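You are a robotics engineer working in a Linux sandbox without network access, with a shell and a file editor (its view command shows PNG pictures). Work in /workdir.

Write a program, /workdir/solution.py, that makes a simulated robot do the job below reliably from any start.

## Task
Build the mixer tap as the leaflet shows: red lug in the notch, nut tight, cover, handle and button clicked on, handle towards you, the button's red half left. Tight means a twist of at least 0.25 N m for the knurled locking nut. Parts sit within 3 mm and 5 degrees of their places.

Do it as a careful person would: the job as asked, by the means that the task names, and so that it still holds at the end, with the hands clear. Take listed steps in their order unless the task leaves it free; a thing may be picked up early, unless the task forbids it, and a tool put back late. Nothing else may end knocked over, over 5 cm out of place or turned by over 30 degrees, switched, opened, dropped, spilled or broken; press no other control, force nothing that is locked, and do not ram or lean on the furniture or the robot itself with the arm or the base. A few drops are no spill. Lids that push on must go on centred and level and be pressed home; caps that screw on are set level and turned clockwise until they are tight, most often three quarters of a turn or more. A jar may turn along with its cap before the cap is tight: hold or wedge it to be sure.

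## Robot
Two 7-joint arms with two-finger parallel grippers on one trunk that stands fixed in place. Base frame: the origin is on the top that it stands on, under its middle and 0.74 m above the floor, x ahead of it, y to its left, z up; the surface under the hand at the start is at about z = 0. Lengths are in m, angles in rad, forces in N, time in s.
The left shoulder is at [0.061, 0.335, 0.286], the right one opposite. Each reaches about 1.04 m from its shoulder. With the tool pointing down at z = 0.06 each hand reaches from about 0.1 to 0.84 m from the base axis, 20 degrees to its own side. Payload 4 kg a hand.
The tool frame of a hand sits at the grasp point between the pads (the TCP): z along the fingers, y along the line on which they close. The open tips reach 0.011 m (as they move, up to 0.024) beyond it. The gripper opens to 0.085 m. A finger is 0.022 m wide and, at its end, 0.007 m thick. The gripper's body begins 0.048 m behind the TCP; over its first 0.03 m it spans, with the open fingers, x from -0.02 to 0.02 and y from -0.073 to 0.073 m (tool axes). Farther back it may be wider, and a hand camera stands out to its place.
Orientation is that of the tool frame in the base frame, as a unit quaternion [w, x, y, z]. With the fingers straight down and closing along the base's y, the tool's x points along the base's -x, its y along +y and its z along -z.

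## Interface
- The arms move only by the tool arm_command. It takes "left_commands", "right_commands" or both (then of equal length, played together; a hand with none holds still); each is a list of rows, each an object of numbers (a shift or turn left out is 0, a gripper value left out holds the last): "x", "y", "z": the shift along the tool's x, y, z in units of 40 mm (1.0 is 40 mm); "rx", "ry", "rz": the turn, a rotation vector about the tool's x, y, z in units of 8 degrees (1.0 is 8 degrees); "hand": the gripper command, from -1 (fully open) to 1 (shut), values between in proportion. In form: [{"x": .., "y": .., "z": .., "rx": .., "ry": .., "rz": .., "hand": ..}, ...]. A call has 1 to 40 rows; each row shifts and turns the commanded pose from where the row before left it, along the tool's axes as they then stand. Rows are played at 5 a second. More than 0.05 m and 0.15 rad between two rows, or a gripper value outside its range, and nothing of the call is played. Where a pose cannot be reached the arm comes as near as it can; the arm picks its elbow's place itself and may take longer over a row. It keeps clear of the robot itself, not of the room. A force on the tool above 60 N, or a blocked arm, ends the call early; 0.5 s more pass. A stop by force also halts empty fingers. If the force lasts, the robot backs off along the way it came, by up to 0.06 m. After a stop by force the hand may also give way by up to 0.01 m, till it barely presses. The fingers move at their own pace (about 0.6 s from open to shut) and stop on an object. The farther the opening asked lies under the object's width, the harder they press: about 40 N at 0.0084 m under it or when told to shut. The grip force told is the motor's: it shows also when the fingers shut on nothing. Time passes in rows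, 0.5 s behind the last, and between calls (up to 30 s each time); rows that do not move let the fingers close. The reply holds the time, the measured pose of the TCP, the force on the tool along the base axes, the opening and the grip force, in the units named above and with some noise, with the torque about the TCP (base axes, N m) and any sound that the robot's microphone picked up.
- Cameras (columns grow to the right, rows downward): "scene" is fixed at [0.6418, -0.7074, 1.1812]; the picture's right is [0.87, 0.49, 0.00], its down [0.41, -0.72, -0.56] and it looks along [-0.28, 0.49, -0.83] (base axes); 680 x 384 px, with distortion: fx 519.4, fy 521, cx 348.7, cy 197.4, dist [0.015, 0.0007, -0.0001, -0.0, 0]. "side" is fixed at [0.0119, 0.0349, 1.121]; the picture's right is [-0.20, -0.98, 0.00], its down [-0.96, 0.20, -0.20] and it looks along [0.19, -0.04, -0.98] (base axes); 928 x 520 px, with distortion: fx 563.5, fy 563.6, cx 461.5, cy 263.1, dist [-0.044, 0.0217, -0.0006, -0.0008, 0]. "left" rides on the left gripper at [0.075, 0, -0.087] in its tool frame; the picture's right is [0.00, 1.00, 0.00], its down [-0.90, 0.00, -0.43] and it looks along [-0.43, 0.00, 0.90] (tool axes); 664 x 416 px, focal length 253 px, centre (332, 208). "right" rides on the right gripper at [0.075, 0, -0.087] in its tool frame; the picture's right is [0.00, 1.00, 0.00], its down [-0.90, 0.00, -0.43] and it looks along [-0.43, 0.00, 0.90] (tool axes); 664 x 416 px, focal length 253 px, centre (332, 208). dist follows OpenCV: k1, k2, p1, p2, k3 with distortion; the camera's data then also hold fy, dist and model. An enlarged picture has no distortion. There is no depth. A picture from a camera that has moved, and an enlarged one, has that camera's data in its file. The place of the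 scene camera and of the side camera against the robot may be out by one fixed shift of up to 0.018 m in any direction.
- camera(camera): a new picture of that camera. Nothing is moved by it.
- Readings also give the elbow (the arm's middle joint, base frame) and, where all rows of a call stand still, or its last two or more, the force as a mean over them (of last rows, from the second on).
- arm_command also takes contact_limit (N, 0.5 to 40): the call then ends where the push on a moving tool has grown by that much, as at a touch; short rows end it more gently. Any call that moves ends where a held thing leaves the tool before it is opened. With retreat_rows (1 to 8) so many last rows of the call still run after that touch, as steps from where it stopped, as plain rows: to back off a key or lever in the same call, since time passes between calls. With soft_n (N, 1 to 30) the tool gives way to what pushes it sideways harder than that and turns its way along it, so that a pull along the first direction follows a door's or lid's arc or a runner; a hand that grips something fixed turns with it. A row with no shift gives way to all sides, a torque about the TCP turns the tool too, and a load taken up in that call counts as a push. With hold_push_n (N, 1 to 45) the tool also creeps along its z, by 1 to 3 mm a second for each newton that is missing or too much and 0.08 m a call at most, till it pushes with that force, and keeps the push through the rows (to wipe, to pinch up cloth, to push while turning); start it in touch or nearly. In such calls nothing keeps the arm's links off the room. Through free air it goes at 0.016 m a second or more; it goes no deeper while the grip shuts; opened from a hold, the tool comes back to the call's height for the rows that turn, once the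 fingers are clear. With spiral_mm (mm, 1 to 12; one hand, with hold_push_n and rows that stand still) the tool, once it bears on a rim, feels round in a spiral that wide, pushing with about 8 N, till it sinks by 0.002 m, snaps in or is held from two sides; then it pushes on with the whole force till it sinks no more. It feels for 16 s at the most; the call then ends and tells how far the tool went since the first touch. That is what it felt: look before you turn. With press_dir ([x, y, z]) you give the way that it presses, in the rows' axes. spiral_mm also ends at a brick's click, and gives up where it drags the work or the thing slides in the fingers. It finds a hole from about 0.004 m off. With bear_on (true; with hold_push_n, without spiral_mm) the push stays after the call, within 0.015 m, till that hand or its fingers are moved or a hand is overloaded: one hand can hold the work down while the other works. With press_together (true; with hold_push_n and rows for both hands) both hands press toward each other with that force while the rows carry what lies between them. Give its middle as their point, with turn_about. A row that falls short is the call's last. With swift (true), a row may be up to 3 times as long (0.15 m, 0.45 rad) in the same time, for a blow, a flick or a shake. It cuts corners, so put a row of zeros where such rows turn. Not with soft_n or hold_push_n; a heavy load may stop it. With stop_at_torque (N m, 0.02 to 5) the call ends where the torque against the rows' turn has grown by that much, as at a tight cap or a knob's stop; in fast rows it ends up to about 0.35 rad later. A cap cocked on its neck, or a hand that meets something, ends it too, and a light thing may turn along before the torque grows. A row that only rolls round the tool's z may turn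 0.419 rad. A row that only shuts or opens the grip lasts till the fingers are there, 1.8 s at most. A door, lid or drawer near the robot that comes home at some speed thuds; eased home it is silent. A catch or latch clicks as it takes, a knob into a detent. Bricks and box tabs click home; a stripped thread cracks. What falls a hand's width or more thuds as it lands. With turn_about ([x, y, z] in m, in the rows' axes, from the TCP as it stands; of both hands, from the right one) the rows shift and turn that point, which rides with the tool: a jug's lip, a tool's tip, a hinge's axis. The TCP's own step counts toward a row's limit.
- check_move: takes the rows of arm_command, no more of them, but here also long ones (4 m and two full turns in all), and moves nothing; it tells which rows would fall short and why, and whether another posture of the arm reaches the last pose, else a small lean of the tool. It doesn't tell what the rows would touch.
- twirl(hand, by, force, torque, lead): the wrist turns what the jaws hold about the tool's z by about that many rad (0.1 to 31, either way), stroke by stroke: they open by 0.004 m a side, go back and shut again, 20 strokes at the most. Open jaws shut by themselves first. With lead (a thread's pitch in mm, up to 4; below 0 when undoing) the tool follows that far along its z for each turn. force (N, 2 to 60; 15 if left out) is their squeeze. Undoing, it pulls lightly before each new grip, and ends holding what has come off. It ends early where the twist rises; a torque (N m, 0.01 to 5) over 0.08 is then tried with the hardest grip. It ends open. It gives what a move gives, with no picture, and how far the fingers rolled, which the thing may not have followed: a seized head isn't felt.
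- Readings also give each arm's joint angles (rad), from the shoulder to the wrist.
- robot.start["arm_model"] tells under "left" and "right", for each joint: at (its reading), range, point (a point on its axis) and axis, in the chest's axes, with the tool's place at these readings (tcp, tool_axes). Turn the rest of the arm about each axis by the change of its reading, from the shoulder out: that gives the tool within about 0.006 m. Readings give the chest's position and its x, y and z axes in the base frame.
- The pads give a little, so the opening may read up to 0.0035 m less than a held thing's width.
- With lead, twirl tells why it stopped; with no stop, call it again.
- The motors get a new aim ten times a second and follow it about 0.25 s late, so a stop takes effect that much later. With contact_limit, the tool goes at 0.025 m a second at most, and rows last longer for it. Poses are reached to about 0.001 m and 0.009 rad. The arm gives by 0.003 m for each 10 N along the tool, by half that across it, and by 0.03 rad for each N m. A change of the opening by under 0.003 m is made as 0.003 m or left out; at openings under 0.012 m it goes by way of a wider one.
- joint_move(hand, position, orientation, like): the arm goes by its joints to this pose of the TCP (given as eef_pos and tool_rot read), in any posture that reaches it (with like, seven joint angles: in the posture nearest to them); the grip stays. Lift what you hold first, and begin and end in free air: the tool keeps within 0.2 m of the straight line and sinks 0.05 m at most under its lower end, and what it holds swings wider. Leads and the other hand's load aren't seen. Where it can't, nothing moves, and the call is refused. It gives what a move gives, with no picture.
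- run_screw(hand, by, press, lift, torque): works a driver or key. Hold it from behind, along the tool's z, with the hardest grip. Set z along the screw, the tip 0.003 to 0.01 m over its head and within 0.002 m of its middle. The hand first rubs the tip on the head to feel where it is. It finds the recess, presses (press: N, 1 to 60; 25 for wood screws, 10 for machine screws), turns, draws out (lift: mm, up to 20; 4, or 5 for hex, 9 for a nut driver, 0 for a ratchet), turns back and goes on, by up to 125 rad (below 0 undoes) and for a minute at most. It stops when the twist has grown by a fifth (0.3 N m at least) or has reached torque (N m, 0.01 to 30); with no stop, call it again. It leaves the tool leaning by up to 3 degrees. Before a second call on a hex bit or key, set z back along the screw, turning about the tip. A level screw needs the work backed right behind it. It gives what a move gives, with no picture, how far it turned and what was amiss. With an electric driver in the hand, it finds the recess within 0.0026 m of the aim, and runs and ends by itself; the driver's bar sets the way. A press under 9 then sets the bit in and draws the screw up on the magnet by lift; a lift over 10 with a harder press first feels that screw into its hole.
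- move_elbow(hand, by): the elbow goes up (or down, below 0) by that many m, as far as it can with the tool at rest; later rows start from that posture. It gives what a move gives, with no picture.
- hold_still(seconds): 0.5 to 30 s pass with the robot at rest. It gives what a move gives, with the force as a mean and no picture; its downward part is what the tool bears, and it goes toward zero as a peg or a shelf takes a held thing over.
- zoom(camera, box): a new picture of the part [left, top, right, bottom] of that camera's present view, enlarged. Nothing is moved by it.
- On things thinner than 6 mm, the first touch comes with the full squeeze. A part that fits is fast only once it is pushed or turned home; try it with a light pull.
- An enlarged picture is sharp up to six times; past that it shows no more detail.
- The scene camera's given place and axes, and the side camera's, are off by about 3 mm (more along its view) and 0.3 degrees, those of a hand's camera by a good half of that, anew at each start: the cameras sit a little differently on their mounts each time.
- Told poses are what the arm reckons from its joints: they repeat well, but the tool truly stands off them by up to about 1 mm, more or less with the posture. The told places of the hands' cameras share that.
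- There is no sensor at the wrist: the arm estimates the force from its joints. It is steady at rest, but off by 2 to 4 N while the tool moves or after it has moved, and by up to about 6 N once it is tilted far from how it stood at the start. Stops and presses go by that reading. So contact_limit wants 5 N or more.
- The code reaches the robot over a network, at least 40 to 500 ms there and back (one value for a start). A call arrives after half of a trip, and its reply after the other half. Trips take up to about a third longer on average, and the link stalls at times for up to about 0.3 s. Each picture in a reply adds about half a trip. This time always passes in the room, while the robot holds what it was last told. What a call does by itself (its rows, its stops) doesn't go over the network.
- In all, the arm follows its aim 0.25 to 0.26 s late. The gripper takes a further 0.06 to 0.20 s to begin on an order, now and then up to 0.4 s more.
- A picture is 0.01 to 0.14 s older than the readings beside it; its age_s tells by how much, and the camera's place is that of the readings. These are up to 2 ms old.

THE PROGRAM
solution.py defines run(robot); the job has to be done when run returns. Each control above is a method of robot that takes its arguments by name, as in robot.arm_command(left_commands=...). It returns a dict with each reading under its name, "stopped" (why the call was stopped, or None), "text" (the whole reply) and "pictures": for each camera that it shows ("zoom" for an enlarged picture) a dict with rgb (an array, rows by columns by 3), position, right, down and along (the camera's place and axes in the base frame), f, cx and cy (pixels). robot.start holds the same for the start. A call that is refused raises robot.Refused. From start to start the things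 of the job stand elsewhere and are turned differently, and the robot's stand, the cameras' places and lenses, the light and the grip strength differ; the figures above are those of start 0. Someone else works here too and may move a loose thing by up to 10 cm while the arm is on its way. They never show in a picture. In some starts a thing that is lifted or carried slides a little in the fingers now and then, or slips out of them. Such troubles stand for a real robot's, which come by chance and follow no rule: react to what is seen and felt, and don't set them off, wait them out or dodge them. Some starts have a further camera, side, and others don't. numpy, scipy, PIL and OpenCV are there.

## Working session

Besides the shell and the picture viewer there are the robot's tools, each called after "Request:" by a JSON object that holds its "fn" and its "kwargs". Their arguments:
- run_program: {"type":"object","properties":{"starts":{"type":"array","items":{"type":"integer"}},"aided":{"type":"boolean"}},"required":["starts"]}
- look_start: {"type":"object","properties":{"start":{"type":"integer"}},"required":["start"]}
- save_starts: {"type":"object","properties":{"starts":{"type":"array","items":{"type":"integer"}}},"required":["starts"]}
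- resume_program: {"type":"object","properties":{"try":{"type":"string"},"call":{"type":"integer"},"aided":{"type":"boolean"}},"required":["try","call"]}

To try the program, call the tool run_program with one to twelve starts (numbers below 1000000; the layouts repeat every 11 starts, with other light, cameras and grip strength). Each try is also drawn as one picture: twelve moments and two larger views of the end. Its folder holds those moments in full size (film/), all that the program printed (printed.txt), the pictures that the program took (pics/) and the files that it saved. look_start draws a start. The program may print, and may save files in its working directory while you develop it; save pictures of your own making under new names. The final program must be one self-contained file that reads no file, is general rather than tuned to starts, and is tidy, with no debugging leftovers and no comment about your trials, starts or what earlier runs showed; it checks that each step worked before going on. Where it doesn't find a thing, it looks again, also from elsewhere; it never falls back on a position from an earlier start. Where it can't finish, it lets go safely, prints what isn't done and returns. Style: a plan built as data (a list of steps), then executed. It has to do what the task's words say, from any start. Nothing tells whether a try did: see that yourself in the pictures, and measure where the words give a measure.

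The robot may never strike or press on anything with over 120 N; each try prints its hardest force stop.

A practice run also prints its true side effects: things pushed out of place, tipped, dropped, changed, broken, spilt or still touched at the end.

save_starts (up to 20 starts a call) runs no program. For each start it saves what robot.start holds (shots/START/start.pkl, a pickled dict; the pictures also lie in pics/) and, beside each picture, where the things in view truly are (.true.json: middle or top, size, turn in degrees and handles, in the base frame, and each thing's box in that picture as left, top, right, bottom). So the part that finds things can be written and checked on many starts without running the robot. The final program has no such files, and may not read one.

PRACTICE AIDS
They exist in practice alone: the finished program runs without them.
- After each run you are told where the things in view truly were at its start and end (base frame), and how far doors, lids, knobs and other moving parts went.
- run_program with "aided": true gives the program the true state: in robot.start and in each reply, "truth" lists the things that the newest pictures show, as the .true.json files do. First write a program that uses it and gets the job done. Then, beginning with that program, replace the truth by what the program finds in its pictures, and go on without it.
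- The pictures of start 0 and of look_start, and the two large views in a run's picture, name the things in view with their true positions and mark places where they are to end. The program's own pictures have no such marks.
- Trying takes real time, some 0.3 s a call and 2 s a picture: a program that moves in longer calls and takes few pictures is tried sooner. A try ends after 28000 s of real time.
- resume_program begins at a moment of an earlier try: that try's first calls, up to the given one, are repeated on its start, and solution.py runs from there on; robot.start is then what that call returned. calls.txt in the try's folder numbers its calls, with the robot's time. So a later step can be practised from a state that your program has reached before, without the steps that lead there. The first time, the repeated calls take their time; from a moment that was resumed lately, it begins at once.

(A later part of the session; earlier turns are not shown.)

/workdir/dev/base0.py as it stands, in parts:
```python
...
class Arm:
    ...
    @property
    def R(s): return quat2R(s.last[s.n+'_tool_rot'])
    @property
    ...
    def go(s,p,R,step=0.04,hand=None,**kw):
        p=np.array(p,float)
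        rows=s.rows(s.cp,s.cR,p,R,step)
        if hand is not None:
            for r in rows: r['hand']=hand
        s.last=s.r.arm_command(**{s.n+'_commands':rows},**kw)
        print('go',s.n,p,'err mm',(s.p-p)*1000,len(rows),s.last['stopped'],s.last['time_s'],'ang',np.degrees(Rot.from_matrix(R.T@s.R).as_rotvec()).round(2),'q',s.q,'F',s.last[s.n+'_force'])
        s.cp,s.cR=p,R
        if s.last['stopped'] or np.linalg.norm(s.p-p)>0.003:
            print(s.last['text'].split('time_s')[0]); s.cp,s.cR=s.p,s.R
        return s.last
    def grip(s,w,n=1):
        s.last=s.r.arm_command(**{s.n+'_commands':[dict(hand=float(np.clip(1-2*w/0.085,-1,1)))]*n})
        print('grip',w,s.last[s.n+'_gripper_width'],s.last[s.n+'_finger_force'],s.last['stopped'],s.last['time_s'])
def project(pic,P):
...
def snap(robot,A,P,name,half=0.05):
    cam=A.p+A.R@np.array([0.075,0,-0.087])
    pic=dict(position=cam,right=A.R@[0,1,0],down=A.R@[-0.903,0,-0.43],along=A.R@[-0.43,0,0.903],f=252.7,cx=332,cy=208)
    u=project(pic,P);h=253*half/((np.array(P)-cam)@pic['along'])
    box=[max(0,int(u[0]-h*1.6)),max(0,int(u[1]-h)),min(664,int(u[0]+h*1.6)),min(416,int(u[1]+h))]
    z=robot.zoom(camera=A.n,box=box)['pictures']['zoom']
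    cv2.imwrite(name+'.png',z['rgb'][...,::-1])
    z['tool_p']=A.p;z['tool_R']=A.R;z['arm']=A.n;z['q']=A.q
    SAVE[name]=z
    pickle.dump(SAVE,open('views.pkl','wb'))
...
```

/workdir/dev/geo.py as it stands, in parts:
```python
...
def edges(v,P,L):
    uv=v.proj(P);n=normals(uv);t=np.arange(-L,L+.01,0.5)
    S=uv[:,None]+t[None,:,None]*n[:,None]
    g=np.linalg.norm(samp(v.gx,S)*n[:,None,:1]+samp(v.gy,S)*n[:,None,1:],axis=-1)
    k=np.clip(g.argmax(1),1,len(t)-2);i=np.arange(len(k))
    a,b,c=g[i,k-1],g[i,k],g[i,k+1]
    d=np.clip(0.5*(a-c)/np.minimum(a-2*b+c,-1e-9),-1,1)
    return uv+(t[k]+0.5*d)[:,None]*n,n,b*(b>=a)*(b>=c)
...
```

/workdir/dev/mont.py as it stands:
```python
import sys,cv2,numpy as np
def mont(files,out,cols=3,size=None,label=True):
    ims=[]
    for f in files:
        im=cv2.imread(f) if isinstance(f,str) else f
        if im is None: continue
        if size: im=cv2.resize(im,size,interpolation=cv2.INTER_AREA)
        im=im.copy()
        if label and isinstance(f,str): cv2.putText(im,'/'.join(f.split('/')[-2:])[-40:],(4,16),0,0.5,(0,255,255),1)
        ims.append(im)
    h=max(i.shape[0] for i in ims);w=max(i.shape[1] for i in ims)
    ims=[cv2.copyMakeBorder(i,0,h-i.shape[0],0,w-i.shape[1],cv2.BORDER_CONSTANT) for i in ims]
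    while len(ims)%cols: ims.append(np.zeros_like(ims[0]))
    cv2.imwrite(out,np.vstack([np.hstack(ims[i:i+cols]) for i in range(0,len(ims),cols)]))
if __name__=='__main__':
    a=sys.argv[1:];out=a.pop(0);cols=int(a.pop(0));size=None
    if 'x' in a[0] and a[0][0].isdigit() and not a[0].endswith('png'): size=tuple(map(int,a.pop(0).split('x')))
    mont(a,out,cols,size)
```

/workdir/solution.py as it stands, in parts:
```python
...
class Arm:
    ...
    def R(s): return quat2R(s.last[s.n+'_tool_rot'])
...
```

```bash
cd /workdir && mkdir -p src && cat > src/10_head.py <<'E'
"""Builds the mixer tap of the leaflet with two arms and their hand cameras.

Poses are 4x4 matrices in the base frame. A part's own frame has its origin in the middle of its
underside, z along its axis and x towards its mark: the lug, the spout's nose, the lever, the red half.
"""
from dataclasses import dataclass, field
from functools import cached_property
from itertools import product

import cv2
import numpy as np
from scipy.optimize import least_squares
from scipy.spatial.transform import Rotation

MM = 1e-3
DEG = np.pi / 180
UP = np.array([0.0, 0.0, 1.0])


class Setback(Exception):
    """A move or a check failed; the step may be tried again."""


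# ---------------------------------------------------------------- geometry

def frame(position=(0, 0, 0), rotation=np.eye(3)):
    pose = np.eye(4)
    pose[:3, :3], pose[:3, 3] = rotation, position
    return pose


def twist(six):
    """The pose for a shift (first three values) and a rotation vector (last three)."""
    return frame(six[:3], Rotation.from_rotvec(six[3:]).as_matrix())


def spin(axis, angle):
    """Rotation matrices about axis 0, 1 or 2, for one angle or an array of them."""
    angle = np.asarray(angle, float)
    i, j = (axis + 1) % 3, (axis + 2) % 3
    matrix = np.zeros(angle.shape + (3, 3))
    matrix[..., axis, axis] = 1
    matrix[..., i, i] = matrix[..., j, j] = np.cos(angle)
    matrix[..., j, i], matrix[..., i, j] = np.sin(angle), -np.sin(angle)
    return matrix


def turned(angle, axis=2):
    return frame(rotation=spin(axis, angle))


def raised(pose, height):
    return frame(UP * height) @ pose


def carried(pose, points):
    return np.asarray(points) @ np.swapaxes(pose[..., :3, :3], -1, -2) + pose[..., None, :3, 3]


def unit(vectors):
    return vectors / np.maximum(np.linalg.norm(vectors, axis=-1, keepdims=True), 1e-12)


def wrapped(angle, period=2 * np.pi):
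    return (angle + period / 2) % period - period / 2


def heading(pose):
    return np.arctan2(pose[1, 0], pose[0, 0])


def tilt(pose):
    return np.arccos(np.clip(pose[2, 2], -1, 1))


def apart(a, b):
    """Distance and angle between two poses."""
    return np.linalg.norm(a[:3, 3] - b[:3, 3]), Rotation.from_matrix(a[:3, :3].T @ b[:3, :3]).magnitude()


def circle(radius, height=0.0, count=72):
    angles = np.linspace(0, 2 * np.pi, count, endpoint=False)
    return np.column_stack([radius * np.cos(angles), radius * np.sin(angles), np.full(count, height)])


def hand_down(position, yaw, pitch=0.0, roll=0.0):
    """The tool pointing down, its camera on the side given by yaw; pitch leans the wrist away from that side."""
    return frame(position, spin(2, yaw) @ np.diag([1.0, -1.0, -1.0]) @ spin(1, pitch) @ spin(0, roll))


E
cat > src/20_vision.py <<'E'
# ---------------------------------------------------------------- pictures and edge fitting

ALL, NEAR, FAR = 0, 1, -1


@dataclass(frozen=True)
class Outline:
    """The edges that a thing shows from above, in its own frame and in mm."""
    circles: tuple = ()     # radius, height, the side (seen from the camera) on which it shows
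    walls: tuple = ()       # radius, lower and upper height of a cylinder's silhouette
    lines: tuple = ()       # pairs of end points

    def seen_from(self, eye):
        """Points on the edges and their tangents, for a camera at eye."""
        points, tangents = [], []
        for radius, height, side in self.circles:
            ring = circle(radius * MM, height * MM, int(np.clip(3.5 * radius, 24, 84)))
            ring = ring[side * (unit(ring[:, :2]) @ unit(eye[:2])) >= 0.2 * abs(side)]
            points.append(ring)
            tangents.append(unit(np.cross(UP, ring)))
        lines = [np.array(line) * MM for line in self.lines]
        for radius, low, high in self.walls:
            distance = np.linalg.norm(eye[:2])
            for sign in (-1, 1) if distance > 2 * radius * MM else ():
                angle = np.arctan2(eye[1], eye[0]) + sign * np.arccos(radius * MM / distance)
                x, y = radius * np.cos(angle), radius * np.sin(angle)
                lines.append(np.array([[x, y, low], [x, y, high]]) * MM)
        for start, end in lines:
            count = int(np.clip(np.linalg.norm(end - start) / MM, 4, 30))
            points.append(np.linspace(start, end, count))
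            tangents.append(np.tile(unit(end - start), (count, 1)))
        return np.vstack(points), np.vstack(tangents)


class View:
    """An undistorted picture and the pose of the camera that took it."""

    def __init__(self, rgb, pose, f, centre):
        self.rgb, self.pose, self.f, self.centre = rgb, pose, f, np.array(centre, float)
        self.eye, self.size = pose[:3, 3], np.array(rgb.shape[1::-1])

    @classmethod
    def of(cls, picture, mount=np.zeros(6)):
        axes = Rotation.from_matrix(np.column_stack([picture[key] for key in ("right", "down", "along")]))
        pose = frame(picture["position"], axes.as_matrix()) @ twist(mount)
        return cls(picture["rgb"], pose, picture["f"], (picture["cx"], picture["cy"]))

    def project(self, points):
        local = (np.asarray(points) - self.eye) @ self.pose[:3, :3]
        return self.centre + self.f * local[..., :2] / np.maximum(local[..., 2:], 1e-3)

    def ray(self, pixels):
        flat = (np.asarray(pixels, float) - self.centre) / self.f
        return np.concatenate([flat, np.ones(flat.shape[:-1] + (1,))], axis=-1) @ self.pose[:3, :3].T

    def on_level(self, pixels, height):
        rays = self.ray(pixels)
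        return self.eye + rays * (height - self.eye[2]) / rays[..., 2:]

    def holds(self, pixels, margin=2):
        return np.all((pixels >= margin) & (pixels < self.size - margin), axis=-1)

    def sample(self, image, pixels):
        flat = np.asarray(pixels, np.float32).reshape(-1, np.shape(pixels)[-2], 2)
        values = cv2.remap(image, flat, None, cv2.INTER_LINEAR)
        return values.reshape(np.shape(pixels)[:-1] + image.shape[2:])

    def colours(self, points):
        return self.sample(self.smooth, self.project(points))

    @cached_property
    def smooth(self):
        return cv2.GaussianBlur(self.rgb.astype(np.float32), (0, 0), 1.0)

    @cached_property
    def slopes(self):
        """The colour gradients along the columns and rows, in units of the picture's grain."""
        level = np.sqrt(self.smooth + 8)
        across, down = cv2.Sobel(level, cv2.CV_32F, 1, 0), cv2.Sobel(level, cv2.CV_32F, 0, 1)
        size = np.sqrt((across ** 2 + down ** 2).sum(-1))
        grain = max(np.percentile(size[size > 0], 35), 0.1)
        return across / grain, down / grain

    @cached_property
    def directions(self):
        """Cosine and sine of twice the edge direction, fading to zero where there is no edge."""
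        across, down = self.slopes
        xx, yy, xy = (across ** 2).sum(-1), (down ** 2).sum(-1), (across * down).sum(-1)
        return np.dstack([xx - yy, 2 * xy]) / (xx + yy + 16)[..., None]

    def trace(self, outline, pose, blockers=()):
        """The outline's unhidden points in the base frame, their pixels and the normals there."""
        points, tangents = outline.seen_from(np.linalg.solve(pose, np.append(self.eye, 1))[:3])
        points = carried(pose, points)
        pixels = self.project(points)
        along = unit(self.project(points + tangents @ pose[:3, :3].T * 1e-4) - pixels)
        shown = self.holds(pixels)
        for blocker in blockers:
            hull = cv2.convexHull(self.project(blocker).astype(np.float32))
            shown &= np.array([cv2.pointPolygonTest(hull, tuple(pixel), False) < 0 for pixel in pixels.tolist()])
        return points[shown], pixels[shown], along[shown, ::-1] * [1, -1]

    def nearest_edges(self, pixels, normals, span):
        """For each pixel, the offset along its normal to the likeliest edge, and the trust in it (0 to 1)."""
        steps = np.arange(-span - 0.5, span + 1, 0.5)
        probes = pixels[:, None] + steps[:, None] * normals[:, None]
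        across, down = (self.sample(slope, probes) for slope in self.slopes)
        nx, ny = normals[:, None, :1], normals[:, None, 1:]
        strength = np.linalg.norm(across * nx + down * ny, axis=-1)
        sideways = np.linalg.norm(down * nx - across * ny, axis=-1)
        before, middle, after = strength[:, :-2], strength[:, 1:-1], strength[:, 2:]
        trust = (middle >= before) * (middle > after) * middle ** 2 / (middle ** 2 + 4 * sideways[:, 1:-1] ** 2 + 9)
        best = np.arange(len(pixels)), np.argmax(trust * np.exp(-0.5 * (steps[1:-1] / span) ** 2), axis=1)
        bend = np.minimum(before[best] - 2 * middle[best] + after[best], -1e-6)
        return steps[1:-1][best[1]] + np.clip(0.25 * (before[best] - after[best]) / bend, -0.5, 0.5), trust[best]


def scan(view, outline, guesses, reach, level=True, blockers=()):
    """The guess, shifted by up to reach across the line of sight (or on its level), that best meets the edges."""
    distance = np.linalg.norm(guesses[0][:3, 3] - view.eye)
    span = int(np.ceil(reach * view.f / distance))
    padded = cv2.copyMakeBorder(cv2.GaussianBlur(view.directions, (0, 0), 0.8), *[span + 1] * 4, cv2.BORDER_CONSTANT)
    windows = np.lib.stride_tricks.sliding_window_view(padded[1:, 1:], (2 * span + 1,) * 2, axis=(0, 1))
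    best = (-np.inf, guesses[0])
    for guess in guesses:
        points, pixels, normals = view.trace(outline, guess, blockers)
        if len(points) < 10:
            continue
        doubled = np.column_stack([normals[:, 0] ** 2 - normals[:, 1] ** 2, 2 * normals[:, 0] * normals[:, 1]])
        score = np.zeros(windows.shape[3:], np.float32)
        for (column, row), (cosine, sine) in zip(np.round(pixels).astype(int), doubled.tolist()):
            score += cosine * windows[row, column, 0] + sine * windows[row, column, 1]
        _, top, _, where = cv2.minMaxLoc(score / len(points))
        if top > best[0]:
            middle = points.mean(0)
            pixel = view.project(middle) + np.array(where) - span
            moved = (view.on_level(pixel, middle[2]) if level
                     else view.eye + view.ray(pixel) * ((middle - view.eye) @ view.pose[:3, 2]))
            best = (top, frame(moved - middle) @ guess)
    return best[1]


def refine(views, outline, pose, doubt, blockers=()):
    """Fits the pose to the edges; doubt holds the spread of its shift and turn about the base axes.

    Returns the pose and the share of the outline that lies on an edge.
    """
    stiffness, change = np.diag(1 / np.asarray(doubt, float) ** 2), np.zeros(6)
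    for span in (4, 4, 3, 3, 2, 2, 2, 1.5):
        traces = [view.trace(outline, pose, blockers) for view in views]
        if min(len(points) for points, _, _ in traces) < 10:
            return pose, 0.0
        pivot, rows, offsets, trusts = traces[0][0].mean(0), [], [], []
        for view, (points, pixels, normals) in zip(views, traces):
            offset, trust = view.nearest_edges(pixels, normals, span)
            pull = np.stack([((view.project(points + step) - pixels) * normals).sum(-1) / 1e-5
                             for step in np.eye(3) * 1e-5], axis=-1)
            rows.append(np.hstack([pull, np.cross(points - pivot, pull)]))
            offsets.append(offset)
            trusts.append(trust)
        rows, offsets, trusts = np.vstack(rows), np.hstack(offsets), np.hstack(trusts)
        weighted = rows.T * (trusts / (1 + (3 * offsets / span) ** 2))
        step = np.linalg.solve(weighted @ rows + stiffness, weighted @ offsets - stiffness @ change)
        change += step
        pose = frame(pivot) @ twist(step) @ frame(-pivot) @ pose
    return pose, float(np.mean(trusts * (np.abs(offsets) < 1.2)))


E
cat > src/40_arm.py <<'E'
# ---------------------------------------------------------------- arms

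CAMERA = frame((0.075, 0, -0.087), np.column_stack([(0, 1, 0), (-0.903, 0, -0.4297), (-0.4297, 0, 0.903)]))
CAMERA_F, CAMERA_SIZE = 252.7, np.array([664, 416])
FULL_OPENING = 0.085
SWIVELS = np.array([0.0, 0.45, -0.45, 0.9, -0.9])


def tip_reach(opening):
    """How far the finger tips stand beyond the TCP; they swing forward as they close."""
    return np.sqrt(0.0575 ** 2 - (opening / 2 - 0.0055) ** 2) - 0.033


class Arm:
    """One arm: its kinematics, its moves and its camera."""

    def __init__(self, robot, name, readings):
        self.robot, self.name, self.readings = robot, name, readings
        self.aim, self.mount = self.pose, np.zeros(6)
        model = robot.start["arm_model"][name]
        points, axes = np.array(model["point"] + [model["tcp"]]), unit(np.array(model["axis"]))
        for joint, angle in enumerate(model["at"]):
            undo = Rotation.from_rotvec(-angle * axes[joint])
            points[joint + 1:] = undo.apply(points[joint + 1:] - points[joint]) + points[joint]
            axes[joint + 1:] = axes[joint + 1:] @ undo.as_matrix().T
        self.signs, self.range = np.round(axes.sum(1)), np.array(model["range"])
        self.shoulder = np.append(points[0, :2], points[1, 2]) + readings["chest position"]
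        self.lengths = np.diff(points[[1, 3, 5, 7], 2])

    def reading(self, name):
        return np.array(self.readings[f"{self.name}_{name}"], float)

    @property
    def pose(self):
        return frame(self.reading("eef_pos"), Rotation.from_quat(np.roll(self.reading("tool_rot"), -1)).as_matrix())

    @property
    def opening(self):
        return float(self.reading("gripper_width"))

    def chain(self, joints):
        """Elbow, wrist and tool pose for joint angles."""
        angles, rotation, place, places = joints * self.signs, np.eye(3), self.shoulder, []
        for link, length in enumerate(self.lengths):
            rotation = rotation @ spin(2, angles[..., 2 * link]) @ spin(1, angles[..., 2 * link + 1])
            place = place + length * rotation[..., 2]
            places.append(place)
        tool = np.zeros(place.shape[:-1] + (4, 4))
        tool[..., :3, :3], tool[..., :3, 3], tool[..., 3, 3] = rotation @ spin(2, angles[..., 6] + np.pi), place, 1
        return places[0], places[1], tool

    def solve(self, poses, swivel):
        """Joint angles for poses at a swivel of the upper arm, and how far they stay from the joints' ends."""
        upper, fore, hand = self.lengths
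        x, y, z = np.moveaxis(poses[..., :3, 3] - hand * poses[..., :3, 2] - self.shoulder, -1, 0)
        bend = np.arccos(np.clip((x * x + y * y + z * z - upper ** 2 - fore ** 2) / (2 * upper * fore), -1, 1))
        out, along = fore * np.sin(bend), upper + fore * np.cos(bend)
        square = x * x + y * y - (out * np.sin(swivel)) ** 2
        ahead = np.sqrt(np.maximum(square, 0))
        pan = wrapped(np.arctan2(y, x) - np.arctan2(out * np.sin(swivel), ahead))
        lift = np.arctan2(ahead, z) - np.arctan2(out * np.cos(swivel), along)
        forearm = spin(2, pan) @ spin(1, lift) @ spin(2, swivel) @ spin(1, bend)
        rest = np.swapaxes(forearm, -1, -2) @ poses[..., :3, :3] @ spin(2, np.pi)
        side = np.where(rest[..., 0, 2] < 0, -1, 1)
        joints = self.signs * np.stack(np.broadcast_arrays(
            pan, lift, swivel, bend, np.arctan2(side * rest[..., 1, 2], side * rest[..., 0, 2]),
            side * np.arccos(np.clip(rest[..., 2, 2], -1, 1)),
            np.arctan2(side * rest[..., 2, 1], -side * rest[..., 2, 0])), axis=-1)
        slack = np.minimum(joints - self.range[:, 0], self.range[:, 1] - joints).min(-1)
        return joints, np.where(square > 0, np.minimum(slack, bend - 0.25), -1)

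    def call(self, control, **arguments):
        reply = getattr(self.robot, control)(**arguments)
        self.readings.update(reply)
        return reply

    def rows(self, goal, step, angle_step=0.14):
        """Rows of arm_command that lead from the present aim straight to the goal."""
        distance, angle = apart(self.aim, goal)
        count = max(1, int(np.ceil(max(distance / step, angle / angle_step))))
        turn = Rotation.from_matrix(self.aim[:3, :3].T @ goal[:3, :3]).as_rotvec() / count
        shift = self.aim[:3, :3].T @ (goal[:3, 3] - self.aim[:3, 3]) / count
        return [dict(zip(("x", "y", "z", "rx", "ry", "rz"),
                         np.append(Rotation.from_rotvec(-row * turn).apply(shift) / 0.04, turn / (8 * DEG)).tolist()))
                for row in range(count)]

    def play(self, rows, **options):
        return self.call("arm_command", **{f"{self.name}_commands": rows}, **options)

    def line(self, goal, step=0.035, **options):
        """Moves straight to the goal; returns why the move stopped early, or None."""
        step = max(step, apart(self.aim, goal)[0] / 39.5)
        stopped = self.play(self.rows(goal, step), **options)["stopped"]
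        distance, angle = apart(self.pose, goal)
        short = not options and (distance > 4 * MM or angle > 2 * DEG)
        self.aim = self.pose if stopped or short else goal
        return stopped or ("the arm fell short" if short else None)

    def can_reach(self, goal):
        return "every row is in reach" in self.robot.check_move(**{f"{self.name}_commands": self.rows(goal, 4, 7)})

    def settle(self, goal):
        """Goes to the goal and takes out the error that the readings show."""
        self.line(goal)
        for _ in range(3):
            distance, angle = apart(self.pose, goal)
            if distance < 0.35 * MM and angle < 0.35 * DEG:
                break
            self.line(goal @ np.linalg.inv(self.pose) @ self.aim)

    def swing(self, goal, joints):
        """Goes to the goal by the joints; tells whether the robot took the order."""
        quaternion = np.roll(Rotation.from_matrix(goal[:3, :3]).as_quat(), 1)
        try:
            stopped = self.call("joint_move", hand=self.name, position=goal[:3, 3].tolist(),
                                orientation=quaternion.tolist(), like=np.asarray(joints).tolist())["stopped"]
        except self.robot.Refused:
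            return False
        self.aim = self.pose if stopped else goal
        return True

    def set_opening(self, opening):
        self.play([{"hand": float(np.clip(1 - 2 * opening / FULL_OPENING, -1, 1))}])

    def picture(self):
        return View.of(self.robot.camera(camera=self.name)["pictures"][self.name], self.mount)

    def zoom(self, point, radius):
        """An enlarged picture of the ball of this radius around the point."""
        local = np.linalg.solve(self.pose @ CAMERA, np.append(point, 1))[:3]
        middle = CAMERA_SIZE / 2 + CAMERA_F * local[:2] / local[2]
        half = CAMERA_SIZE / 2 * np.clip(CAMERA_F * radius * np.linalg.norm(local) / local[2] ** 2 / 208, 1 / 6, 1)
        middle = np.clip(middle, half, CAMERA_SIZE - half)
        box = np.round(np.append(middle - half, middle + half)).astype(int).tolist()
        return View.of(self.robot.zoom(camera=self.name, box=box)["pictures"]["zoom"], self.mount)


E
cat > dev/dbg.py <<'E'

# ---- development helpers
import pickle, time, sys
np.set_printoptions(precision=4, suppress=True, linewidth=200)
def show(view, items, name=None, scale=1):
    im = cv2.resize(view.rgb[..., ::-1].copy(), None, fx=scale, fy=scale, interpolation=cv2.INTER_CUBIC)
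    for outline, pose, *bl in items:
        for u in (view.trace(outline, pose, *bl)[1] + .5) * scale - .5:
            cv2.circle(im, tuple(np.round(u * 16).astype(int)), 14, (255, 0, 255), -1, cv2.LINE_AA, 4)
    if name: cv2.imwrite(name + '.png', im)
    return im
def ps(T):
    return f"xyz {np.round(T[:3,3]*1000,2)} head {heading(T)/DEG:.1f} z {np.round(T[:3,2]/DEG,1)[:2]}"
def load_view(path, mount=np.zeros(6)):
    import json
    p = json.load(open(path[:-4] + '.json')); p['rgb'] = cv2.imread(path)[..., ::-1].copy()
    return View.of(p, mount)
E
cat > /tmp/a.py <<'E'
import sys;sys.path.insert(0,'dev')
exec(''.join(open(f).read() for f in ('src/10_head.py','src/20_vision.py','src/40_arm.py','dev/dbg.py')))
from mont import mont
cal=np.load('my/cal0.npy')
S=pickle.load(open('runs/006_start0/views.pkl','rb'));S5=pickle.load(open('runs/005_start0/views.pkl','rb'))
class Rb: start=pickle.load(open('shots/0/start.pkl','rb'))
for n in ('left','right'):
    a=Arm(Rb,n,dict(Rb.start));print(a.signs,a.shoulder,a.lengths)
    q=a.reading('joint angles');print(q,a.solve(a.pose,q[2]*a.signs[2]),ps(a.chain(q)[2]),ps(a.pose))
vs=[View.of(S['spout_0'],cal),View.of(S['spout_1'],cal),View.of(S5['spout_top'],cal),View.of(S5['body_side1'],cal),View.of(S['bodyb_4'],cal)]
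def tri(l):
    A=[];b=[]
    for v,u in l:
        d=unit(v.ray(u));M=np.eye(3)-np.outer(d,d);A.append(M);b.append(M@v.eye)
    return np.linalg.lstsq(np.vstack(A),np.hstack(b),rcond=None)[0]
c=tri([(vs[1],(356,205)),(vs[2],(125,183)),(vs[3],(35,238))]);print(c)
top=Outline(circles=((26,0,ALL),(21.1,0,ALL)))
T=frame(c,spin(2,85*DEG)@spin(1,12*DEG))
ims=[]
for v in vs[1:3]:
    t=time.time()
    P=scan(v,top,[frame(unit(c-v.eye)*d*MM)@T@turned(k*DEG,1) for d in range(-10,11,2) for k in (-24,-12,0)],0.006,level=False)
    P,q=refine([v],top,P,[.01]*3+[.2,.2,1e-6]);print(ps(P),q,time.time()-t)
P,q=refine(vs[1:3],top,P,[.01]*3+[.2,.2,1e-6]);print(ps(P),q)
for r,z in product((21.1,),np.arange(-60,-40,1)):
    print(z,refine(vs[1:2],Outline(circles=((r,z,FAR),)),P,[1e-6]*6)[1].__round__(2),end='; ')
mont([show(v,[(top,P)]) for v in vs],'my/m.png',3)
E
python3 /tmp/a.py
```

```text
[-1.  1.  1.  1.  1.  1.  1.] [0.06   0.3297 0.2857] [0.4208 0.3144 0.3095]
[ 0.131  0.325  0.599  1.56  -0.187  1.314 -2.651] (array([ 0.1282,  0.3436,  0.599 ,  1.5432, -0.1976,  1.3159, -2.648 ]), array(0.4063)) xyz [461.46 455.71 295.26] head -180.0 z [0. 0.] xyz [468.5 455.7 293.1] head 180.0 z [0. 0.]
[ 1.  1. -1.  1. -1.  1. -1.] [ 0.06   -0.3303  0.2857] [0.4208 0.3143 0.3095]
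[ 0.667  0.216 -0.038  1.319  0.007  1.606  2.436] (array([ 0.671 ,  0.2163, -0.038 ,  1.32  ,  0.0082,  1.6055,  2.4318]), array(0.4366)) xyz [370.27 -70.82 398.53] head 179.9 z [-0.   0.1] xyz [369.4 -69.9 398.1] head 179.9 z [0. 0.]
[ 0.1284 -0.1675  0.0526]
xyz [ 129.04 -166.22   55.05] head 85.0 z [ 1.2 12. ] 0.7987328494002013 0.11978888511657715
xyz [ 128.67 -166.75   55.17] head 85.3 z [ 2.6 10. ] 0.8735189527735815 0.10019588470458984
xyz [ 128.92 -166.87   54.11] head 85.0 z [ 0.9 12.9] 0.6877419731035286
-60 0.26; -59 0.16; -58 0.24; -57 0.25; -56 0.12; -55 0.14; -54 0.21; -53 0.2; -52 0.11; -51 0.01; -50 0.87; -49 0.78; -48 0.18; -47 0.11; -46 0.11; -45 0.1; -44 0.13; -43 0.1; -42 0.08; -41 0.09; 
```

View /workdir/my/m.png

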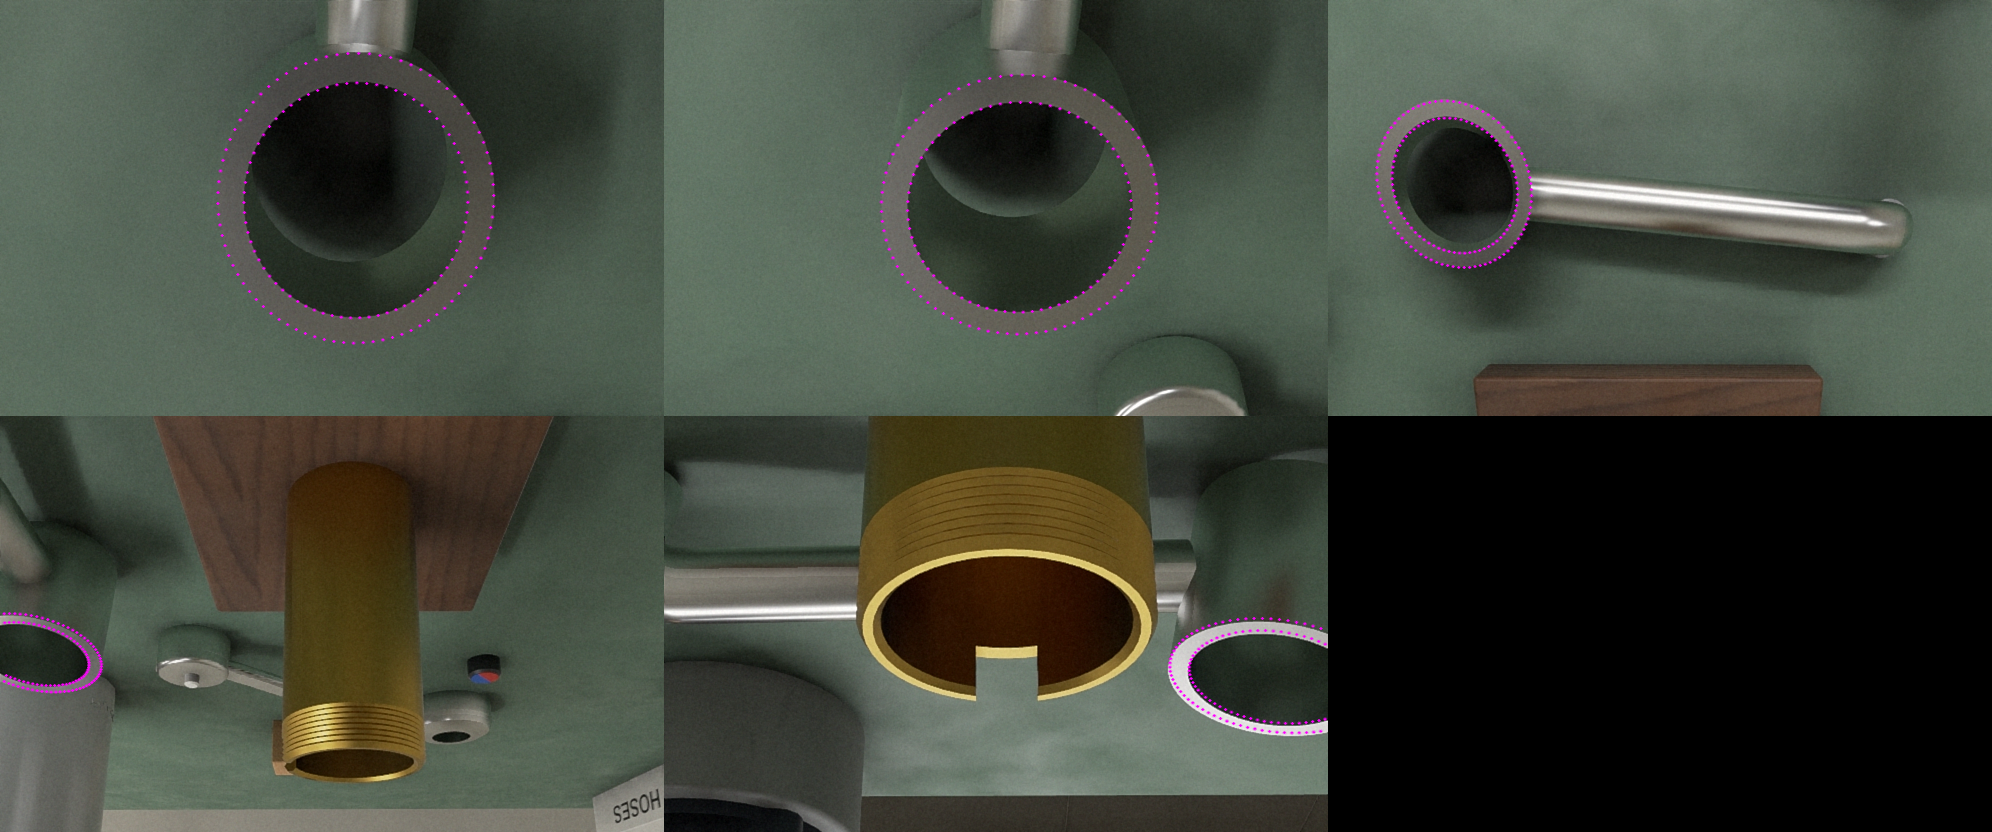

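```bash
cd /workdir && cat > dev/xlib.py <<'E'

BODY = Outline(circles=((19.45,118,ALL),(18.1,118,ALL),(17.1,117,ALL),(20.45,116.4,ALL),(20.6,106,NEAR)))
SH = dict(
 gasket=Outline(circles=((28,4,ALL),(22.3,4,ALL),(21.05,2.8,ALL),(28,0,NEAR))),
 slide=Outline(circles=((26,4.5,ALL),(22.3,4.5,ALL),(21.05,3.3,ALL),(26,0,NEAR))),
 plinth=Outline(circles=((26,13,ALL),(21.1,13,ALL),(29,10.1,ALL))),
 nut=Outline(circles=((23.8,15,ALL),(13,15,ALL),(24.8,14,ALL))),
 dome=Outline(circles=((26.5,20.5,ALL),(13.4,24.5,ALL))),
 spout=Outline(circles=((26,50,ALL),(21.1,50,ALL))),
 cart=Outline(circles=((12,55,ALL),(16.5,40,NEAR),(12.2,40,NEAR)),walls=((16.5,3,39),(12.1,41,54))),
 handle=Outline(circles=((2.9,34,ALL),(3.9,33,ALL),(19.5,26,FAR))),
 button=Outline(circles=((8.25,11.3,ALL),(10,9.3,ALL))),
)
def goto(a,T,sw=None):
    best=max(((min(a.solve(T,s)[1],0.3)-0.2*abs(s),s) for s in (SWIVELS if sw is None else [sw])))
    q,sl=a.solve(T,best[1]);t0=a.readings['time_s']
    ok=a.swing(T,q)
    print('goto',a.name,ps(T),'ok',ok,'err',np.round((a.pose[:3,3]-T[:3,3])*1000,1),round(apart(a.pose,T)[1]/DEG,2),'like',q.round(2),'got',a.reading('joint angles').round(2),'dt',round(a.readings['time_s']-t0,1))
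    return ok
def viewpose(P,yaw,pitch,dist,ang):
    T=hand_down((0,0,0),yaw,pitch);d=T[:3,:3]@[-np.sin(ang),0,np.cos(ang)]
    T[:3,3]=np.array(P)-d*dist-T[:3,:3]@CAMERA[:3,3];return T
def fit(v,sh,T,reach=0.006,depth=6,doubt=(.005,.005,.005,1e-5,1e-5,1e-6),blockers=(),name=None):
    c=carried(T,[[0,0,sh.circles[0][1]*MM]])[0]
    P=scan(v,sh,[frame(unit(c-v.eye)*d*MM)@T for d in np.arange(-depth,depth+.1,1.5)],reach,level=False,blockers=blockers)
    P,q=refine([v],sh,P,doubt,blockers)
    if name: show(v,[(sh,P,blockers)],name)
    return P,q
def calibrate(a,guess,yaw0):
    obs=[]
    for i,(dy,pitch,dist,ang) in enumerate(((0,0,.2,10),(60,25,.15,35),(120,0,.15,10),(180,0,.18,32))):
        goto(a,viewpose(guess+[0,0,.118],yaw0+dy*DEG,pitch*DEG,dist,ang*DEG))
        v=a.zoom(guess+[0,0,.118],0.03)
        P,q=fit(v,BODY,frame(guess),name=f'cal_{a.name}{i}');print('  ',ps(P),q)
        obs.append((v.pose,np.linalg.solve(v.pose,P@[0,0,.118,1])))
    def res(x):
        o=[]
        for C,p in obs:
            e=(C@twist(x[:6])@p)[:3]-x[6:]
            o.append(e/0.0003)
        return np.r_[np.hstack(o),x[:3]/0.002,x[3:6]/0.003,(x[8]-0.118)/0.001]
    r=least_squares(res,np.r_[np.zeros(6),guess[:2],0.118],x_scale=1e-3);print('calib',a.name,r.x*1000,r.fun.round(1))
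    a.mount=r.x[:6];return r.x[6:]-[0,0,.118]
def F(a): return f"z {a.pose[2,3]*1000:.1f} F {a.reading('force')} T {a.reading('wrist_torque')} w {a.opening*1000:.1f} ff {a.reading('finger_force')} t {a.readings['time_s']}"
def extra(r): return r['text'].split('time_s')[0].strip()+' | '+' '.join(l for l in r['text'].split('\n') if not l.startswith(('left_','right_','time_s','chest','left joints','right joints')))
def pick(a,name,guess,yaw,width,tipz,squeeze=0.004,off=0.0):
    T=hand_down(guess[:3,3]+[0,0,0.12],yaw)
    goto(a,frame([T[0,3],T[1,3],0.25],T[:3,:3]));goto(a,T)
    v=a.zoom(guess[:3,3]+[0,0,SH[name].circles[0][1]*MM],0.036)
    P,q=fit(v,SH[name],guess,name=name+'_table',doubt=(.005,.005,.005,1e-5,1e-5,1e-6) if name!='spout' else (.005,.005,.005,.05,.05,1e-6));print(name,'table',ps(P),q)
    a.set_opening(min(width+0.016,0.085));print(F(a))
    G=hand_down((P@[off,0,tipz+tip_reach(width),1])[:3],yaw)
    a.settle(raised(G,0.03));print(a.line(G,contact_limit=10),F(a));a.settle(G);print(F(a))
    a.set_opening(max(width-squeeze,0));print('closed',F(a),extra(a.readings))
    H=np.linalg.inv(a.pose)@P
    print(a.line(raised(G,0.06)),F(a))
    return inhand(a,name,H,'lift')
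def inhand(a,name,H,tag):
    T=a.pose@H
    v=a.zoom((T@[0,0,SH[name].circles[0][1]*MM,1])[:3],0.036)
    P,q=fit(v,SH[name],T,doubt=(.005,.005,.005,.05,.05,1e-6),name=f'{name}_{tag}')
    print(name,'in hand',tag,'expected',ps(T),'seen',ps(P),q)
    return np.linalg.inv(a.pose)@P
def scenezoom(robot,P,name,cam='scene',half=40):
    p=robot.start['pictures'][cam] if 'pictures' in robot.start and cam in robot.start['pictures'] else robot.camera(camera=cam)['pictures'][cam]
    u=View.of(p).project(np.array(P))
    z=robot.zoom(camera=cam,box=[int(u[0]-half*1.6),int(u[1]-half),int(u[0]+half*1.6),int(u[1]+half)])['pictures']['zoom']
    cv2.imwrite(name+'.png',z['rgb'][...,::-1])
E
cat > dev/x1.py <<'E'
def run(robot):
    rd=dict(robot.start);L=Arm(robot,'left',rd);R=Arm(robot,'right',rd)
    g=np.array([0.255,-0.1,0])
    axR=calibrate(R,g,180*DEG)
    R.line(raised(R.aim,0.1));goto(R,hand_down([0.3,-0.45,0.35],180*DEG))
    goto(L,hand_down([0.25,-0.05,0.3],180*DEG))
    axL=calibrate(L,g,0*DEG)
    L.line(raised(L.aim,0.1))
    for name,p,w,h,tipz,seat,yaw in (('gasket',[0.3,0.277,0.014],0.056,0.004,-0.004,0.030,77),('plinth',[0.454,0.182,0],0.058,0.013,0.002,0.034,180),('slide',[0.281,0.193,0.014],0.052,0.0045,-0.004,0.047,77)):
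        H=pick(L,name,frame(p),yaw*DEG,w,tipz)
        L.line(raised(L.aim,0.15))
        def tool(z,yaw=90*DEG):
            Hh=np.linalg.inv(H);T=frame(axL+[0,0,z])@Hh
            return frame(axL+[0,0,z])@turned(yaw-heading(T))@Hh
        goto(L,tool(0.22));L.settle(tool(0.135));H=inhand(L,name,H,'hover');L.settle(tool(0.124));print(F(L))
        print(L.line(tool(0.108),step=0.002,contact_limit=8),F(L))
        print(L.line(tool(0.06),step=0.005,contact_limit=8),F(L),extra(rd))
        inhand(L,name,H,'low');scenezoom(robot,axL+[0,0,.08],name+'_scene')
        L.set_opening(w+0.012);print(F(L),extra(rd))
        L.line(raised(L.aim,0.12));print(extra(rd))
        v=L.zoom(axL+[0,0,seat],0.04)
        bl=[np.vstack([circle(0.0205,seat+h),circle(0.0205,0.118)])+axL]
        P,q=fit(v,SH[name],frame(axL+[0,0,seat]),blockers=bl,name=name+'_done',doubt=(.002,.002,.005,.05,.05,1e-6));print('done',ps(P),q)
        L.line(raised(L.aim,0.05))
E
cat > build.sh <<'E'
#!/bin/bash
# usage: build.sh files...  -> solution.py
cd /workdir; cat "$@" > solution.py; python3 -m py_compile solution.py && rm -rf __pycache__
E
chmod +x build.sh; ./build.sh src/10_head.py src/20_vision.py src/40_arm.py dev/dbg.py dev/xlib.py dev/x1.py
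```

```text
(no output)
```

Request:
{"fn": "run_program", "kwargs": {"starts": [0]}}

```text
start 0: the program ran to its end; ended at 245 s after 118 calls; force stops 0; side effects: none; picture: runs/007_start0/film.png
truly, at the start (base frame, m): base gasket middle [0.3, 0.277, 0.016], turned -103.0 degrees; plinth ring middle [0.454, 0.182, 0.007], turned -124.0 degrees; slide ring middle [0.281, 0.193, 0.016], turned -103.0 degrees; swivel spout middle [0.135, -0.094, 0.025], turned 175.0 degrees; slide ring middle [0.262, 0.109, 0.016], turned -103.0 degrees; valve cartridge middle [0.385, -0.094, 0.036], turned 128.0 degrees; knurled locking nut middle [0.179, 0.221, 0.008], turned -7.0 degrees; dome cover middle [0.334, -0.371, 0.012], turned 140.0 degrees; tap handle middle [0.205, -0.274, 0.017], turned 72.0 degrees; hot and cold button middle [0.342, -0.294, 0.006], turned -140.0 degrees; tap carton middle [0.63, 0.37, 0.035], turned -86.0 degrees; mixer tap leaflet middle [0.596, -0.152, 0.133], turned -97.0 degrees; ring rest middle [0.281, 0.193, 0.007], turned -103.0 degrees
truly, at the end (base frame, m): base gasket middle [0.299, 0.277, 0.016], turned -103.0 degrees; plinth ring middle [0.452, 0.218, 0.007], turned -138.0 degrees; slide ring middle [0.256, -0.1, 0.032], turned -90.0 degrees; swivel spout middle [0.135, -0.094, 0.025], turned 175.0 degrees; slide ring middle [0.262, 0.109, 0.016], turned -103.0 degrees; valve cartridge middle [0.385, -0.094, 0.036], turned 128.0 degrees; knurled locking nut middle [0.179, 0.221, 0.008], turned -7.0 degrees; dome cover middle [0.334, -0.371, 0.012], turned 140.0 degrees; tap handle middle [0.205, -0.274, 0.017], turned 72.0 degrees; hot and cold button middle [0.342, -0.294, 0.006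], turned -140.0 degrees; prop block middle [0.225, -0.423, 0.017], turned -90.0 degrees; mixer tap leaflet middle [0.596, -0.152, 0.133], turned -97.0 degrees; ring rest middle [0.281, 0.193, 0.007], turned -103.0 degrees
 in hand low expected xyz [ 254.17 -100.77   59.89] head -89.7 z [0.3 0.2] seen xyz [ 254.3  -104.83   56.76] head -89.7 z [0.5 0.8] 0.15642142129478145
z 78.1 F [ 1.1 -0.6 -0.1] T [0.1  0.09 0.1 ] w 70.4 ff 0.1 t 198.7  | 
 | 
done xyz [255.78 -99.1   28.92] head 0.0 z [-1.4  1.5] 0.18119795063447372
goto left xyz [281. 193. 250.] head 77.0 z [0. 0.] ok True err [-0.4  0.3 -0.4] 0.42 like [ 0.55 -0.04  0.    2.1   0.    1.09 -1.9 ] got [ 0.69 -0.05  0.13  2.11  0.    1.08 -1.91] dt 3.3
goto left xyz [281. 193. 134.] head 77.0 z [0. 0.] ok True err [-0.7  0.2 -0.8] 0.37 like [ 0.55  0.18  0.    2.34  0.    0.62 -1.9 ] got [ 0.59  0.18  0.04  2.34 -0.    0.62 -1.89] dt 2.3
slide table xyz [280.79 192.06  14.45] head -0.0 z [-0. -0.] 0.8699571870665618
z 133.7 F [-0.6 -1.8  0.3] T [ 0.25 -0.2   0.2 ] w 67.2 ff 0.1 t 209.3
None z 31.7 F [-0.3 -1.3  1.9] T [ 0.24 -0.17  0.18] w 67.2 ff 0.1 t 215.4
z 31.6 F [-0.6 -1.4  0.7] T [ 0.26 -0.14  0.17] w 67.2 ff 0.1 t 219.1
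closed z 30.8 F [ 0.  -1.3  0.3] T [ 0.2  -0.02  0.16] w 50.0 ff 19.3 t 220.4  | 
None z 90.8 F [-0.6 -0.5 -1.4] T [ 0.11 -0.05  0.09] w 50.0 ff 18.9 t 221.6
slide in hand lift expected xyz [281.11 192.54  74.45] head -0.2 z [-0.1  0.1] seen xyz [280.47 191.77  75.89] head -0.2 z [-2.  -0.5] 0.7909163714565848
goto left xyz [ 255.35 -100.24  234.26] head 90.0 z [-1.6 -0.6] ok True err [ 0.1  0.3 -0.2] 0.35 like [ 1.12  0.45  0.    1.52 -0.03  1.18 -2.68] got [ 1.12  0.45  0.01  1.52 -0.04  1.18 -2.67] dt 3.2
slide in hand hover expected xyz [ 254.61 -101.34  134.63] head 13.2 z [0.2 0.2] seen xyz [ 254.44 -101.73  137.98] head 13.2 z [ 0.7 -0.2] 0.7668889169707997
z 134.6 F [-0.7 -2.4 -2.5] T [ 0.31 -0.19  0.16] w 50.0 ff 18.6 t 235.1
None z 119.0 F [-0.5 -1.3 -1.5] T [0.16 0.02 0.17] w 50.0 ff 19.1 t 237.4
stopped in row 10 (left hand): the force on the tool changed by as much as was asked; the commanded pose now lies on the row's line, as far along as the tool got z 78.2 F [ 0.3 -2.8  1.4] T [0.34 0.09 0.04] w 50.0 ff 18.8 t 240.3  | stopped in row 10 (left hand): the force on the tool changed by as much as was asked; the commanded pose now lies on the row's line, as far along as the tool got
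slide in hand low expected xyz [ 254.   -100.9    66.67] head 13.2 z [-0.1  0.2] seen xyz [ 254.08 -101.06   67.06] head 13.2 z [-0.1 -0.1] 0.4889570624624762
z 78.8 F [ 1.3 -1.7  2. ] T [0.24 0.14 0.04] w 64.4 ff 0.1 t 242.2  | 
 | 
done xyz [255.59 -99.47  31.38] head -0.0 z [ 0.1 -0.3] 0.9079633182395064
```

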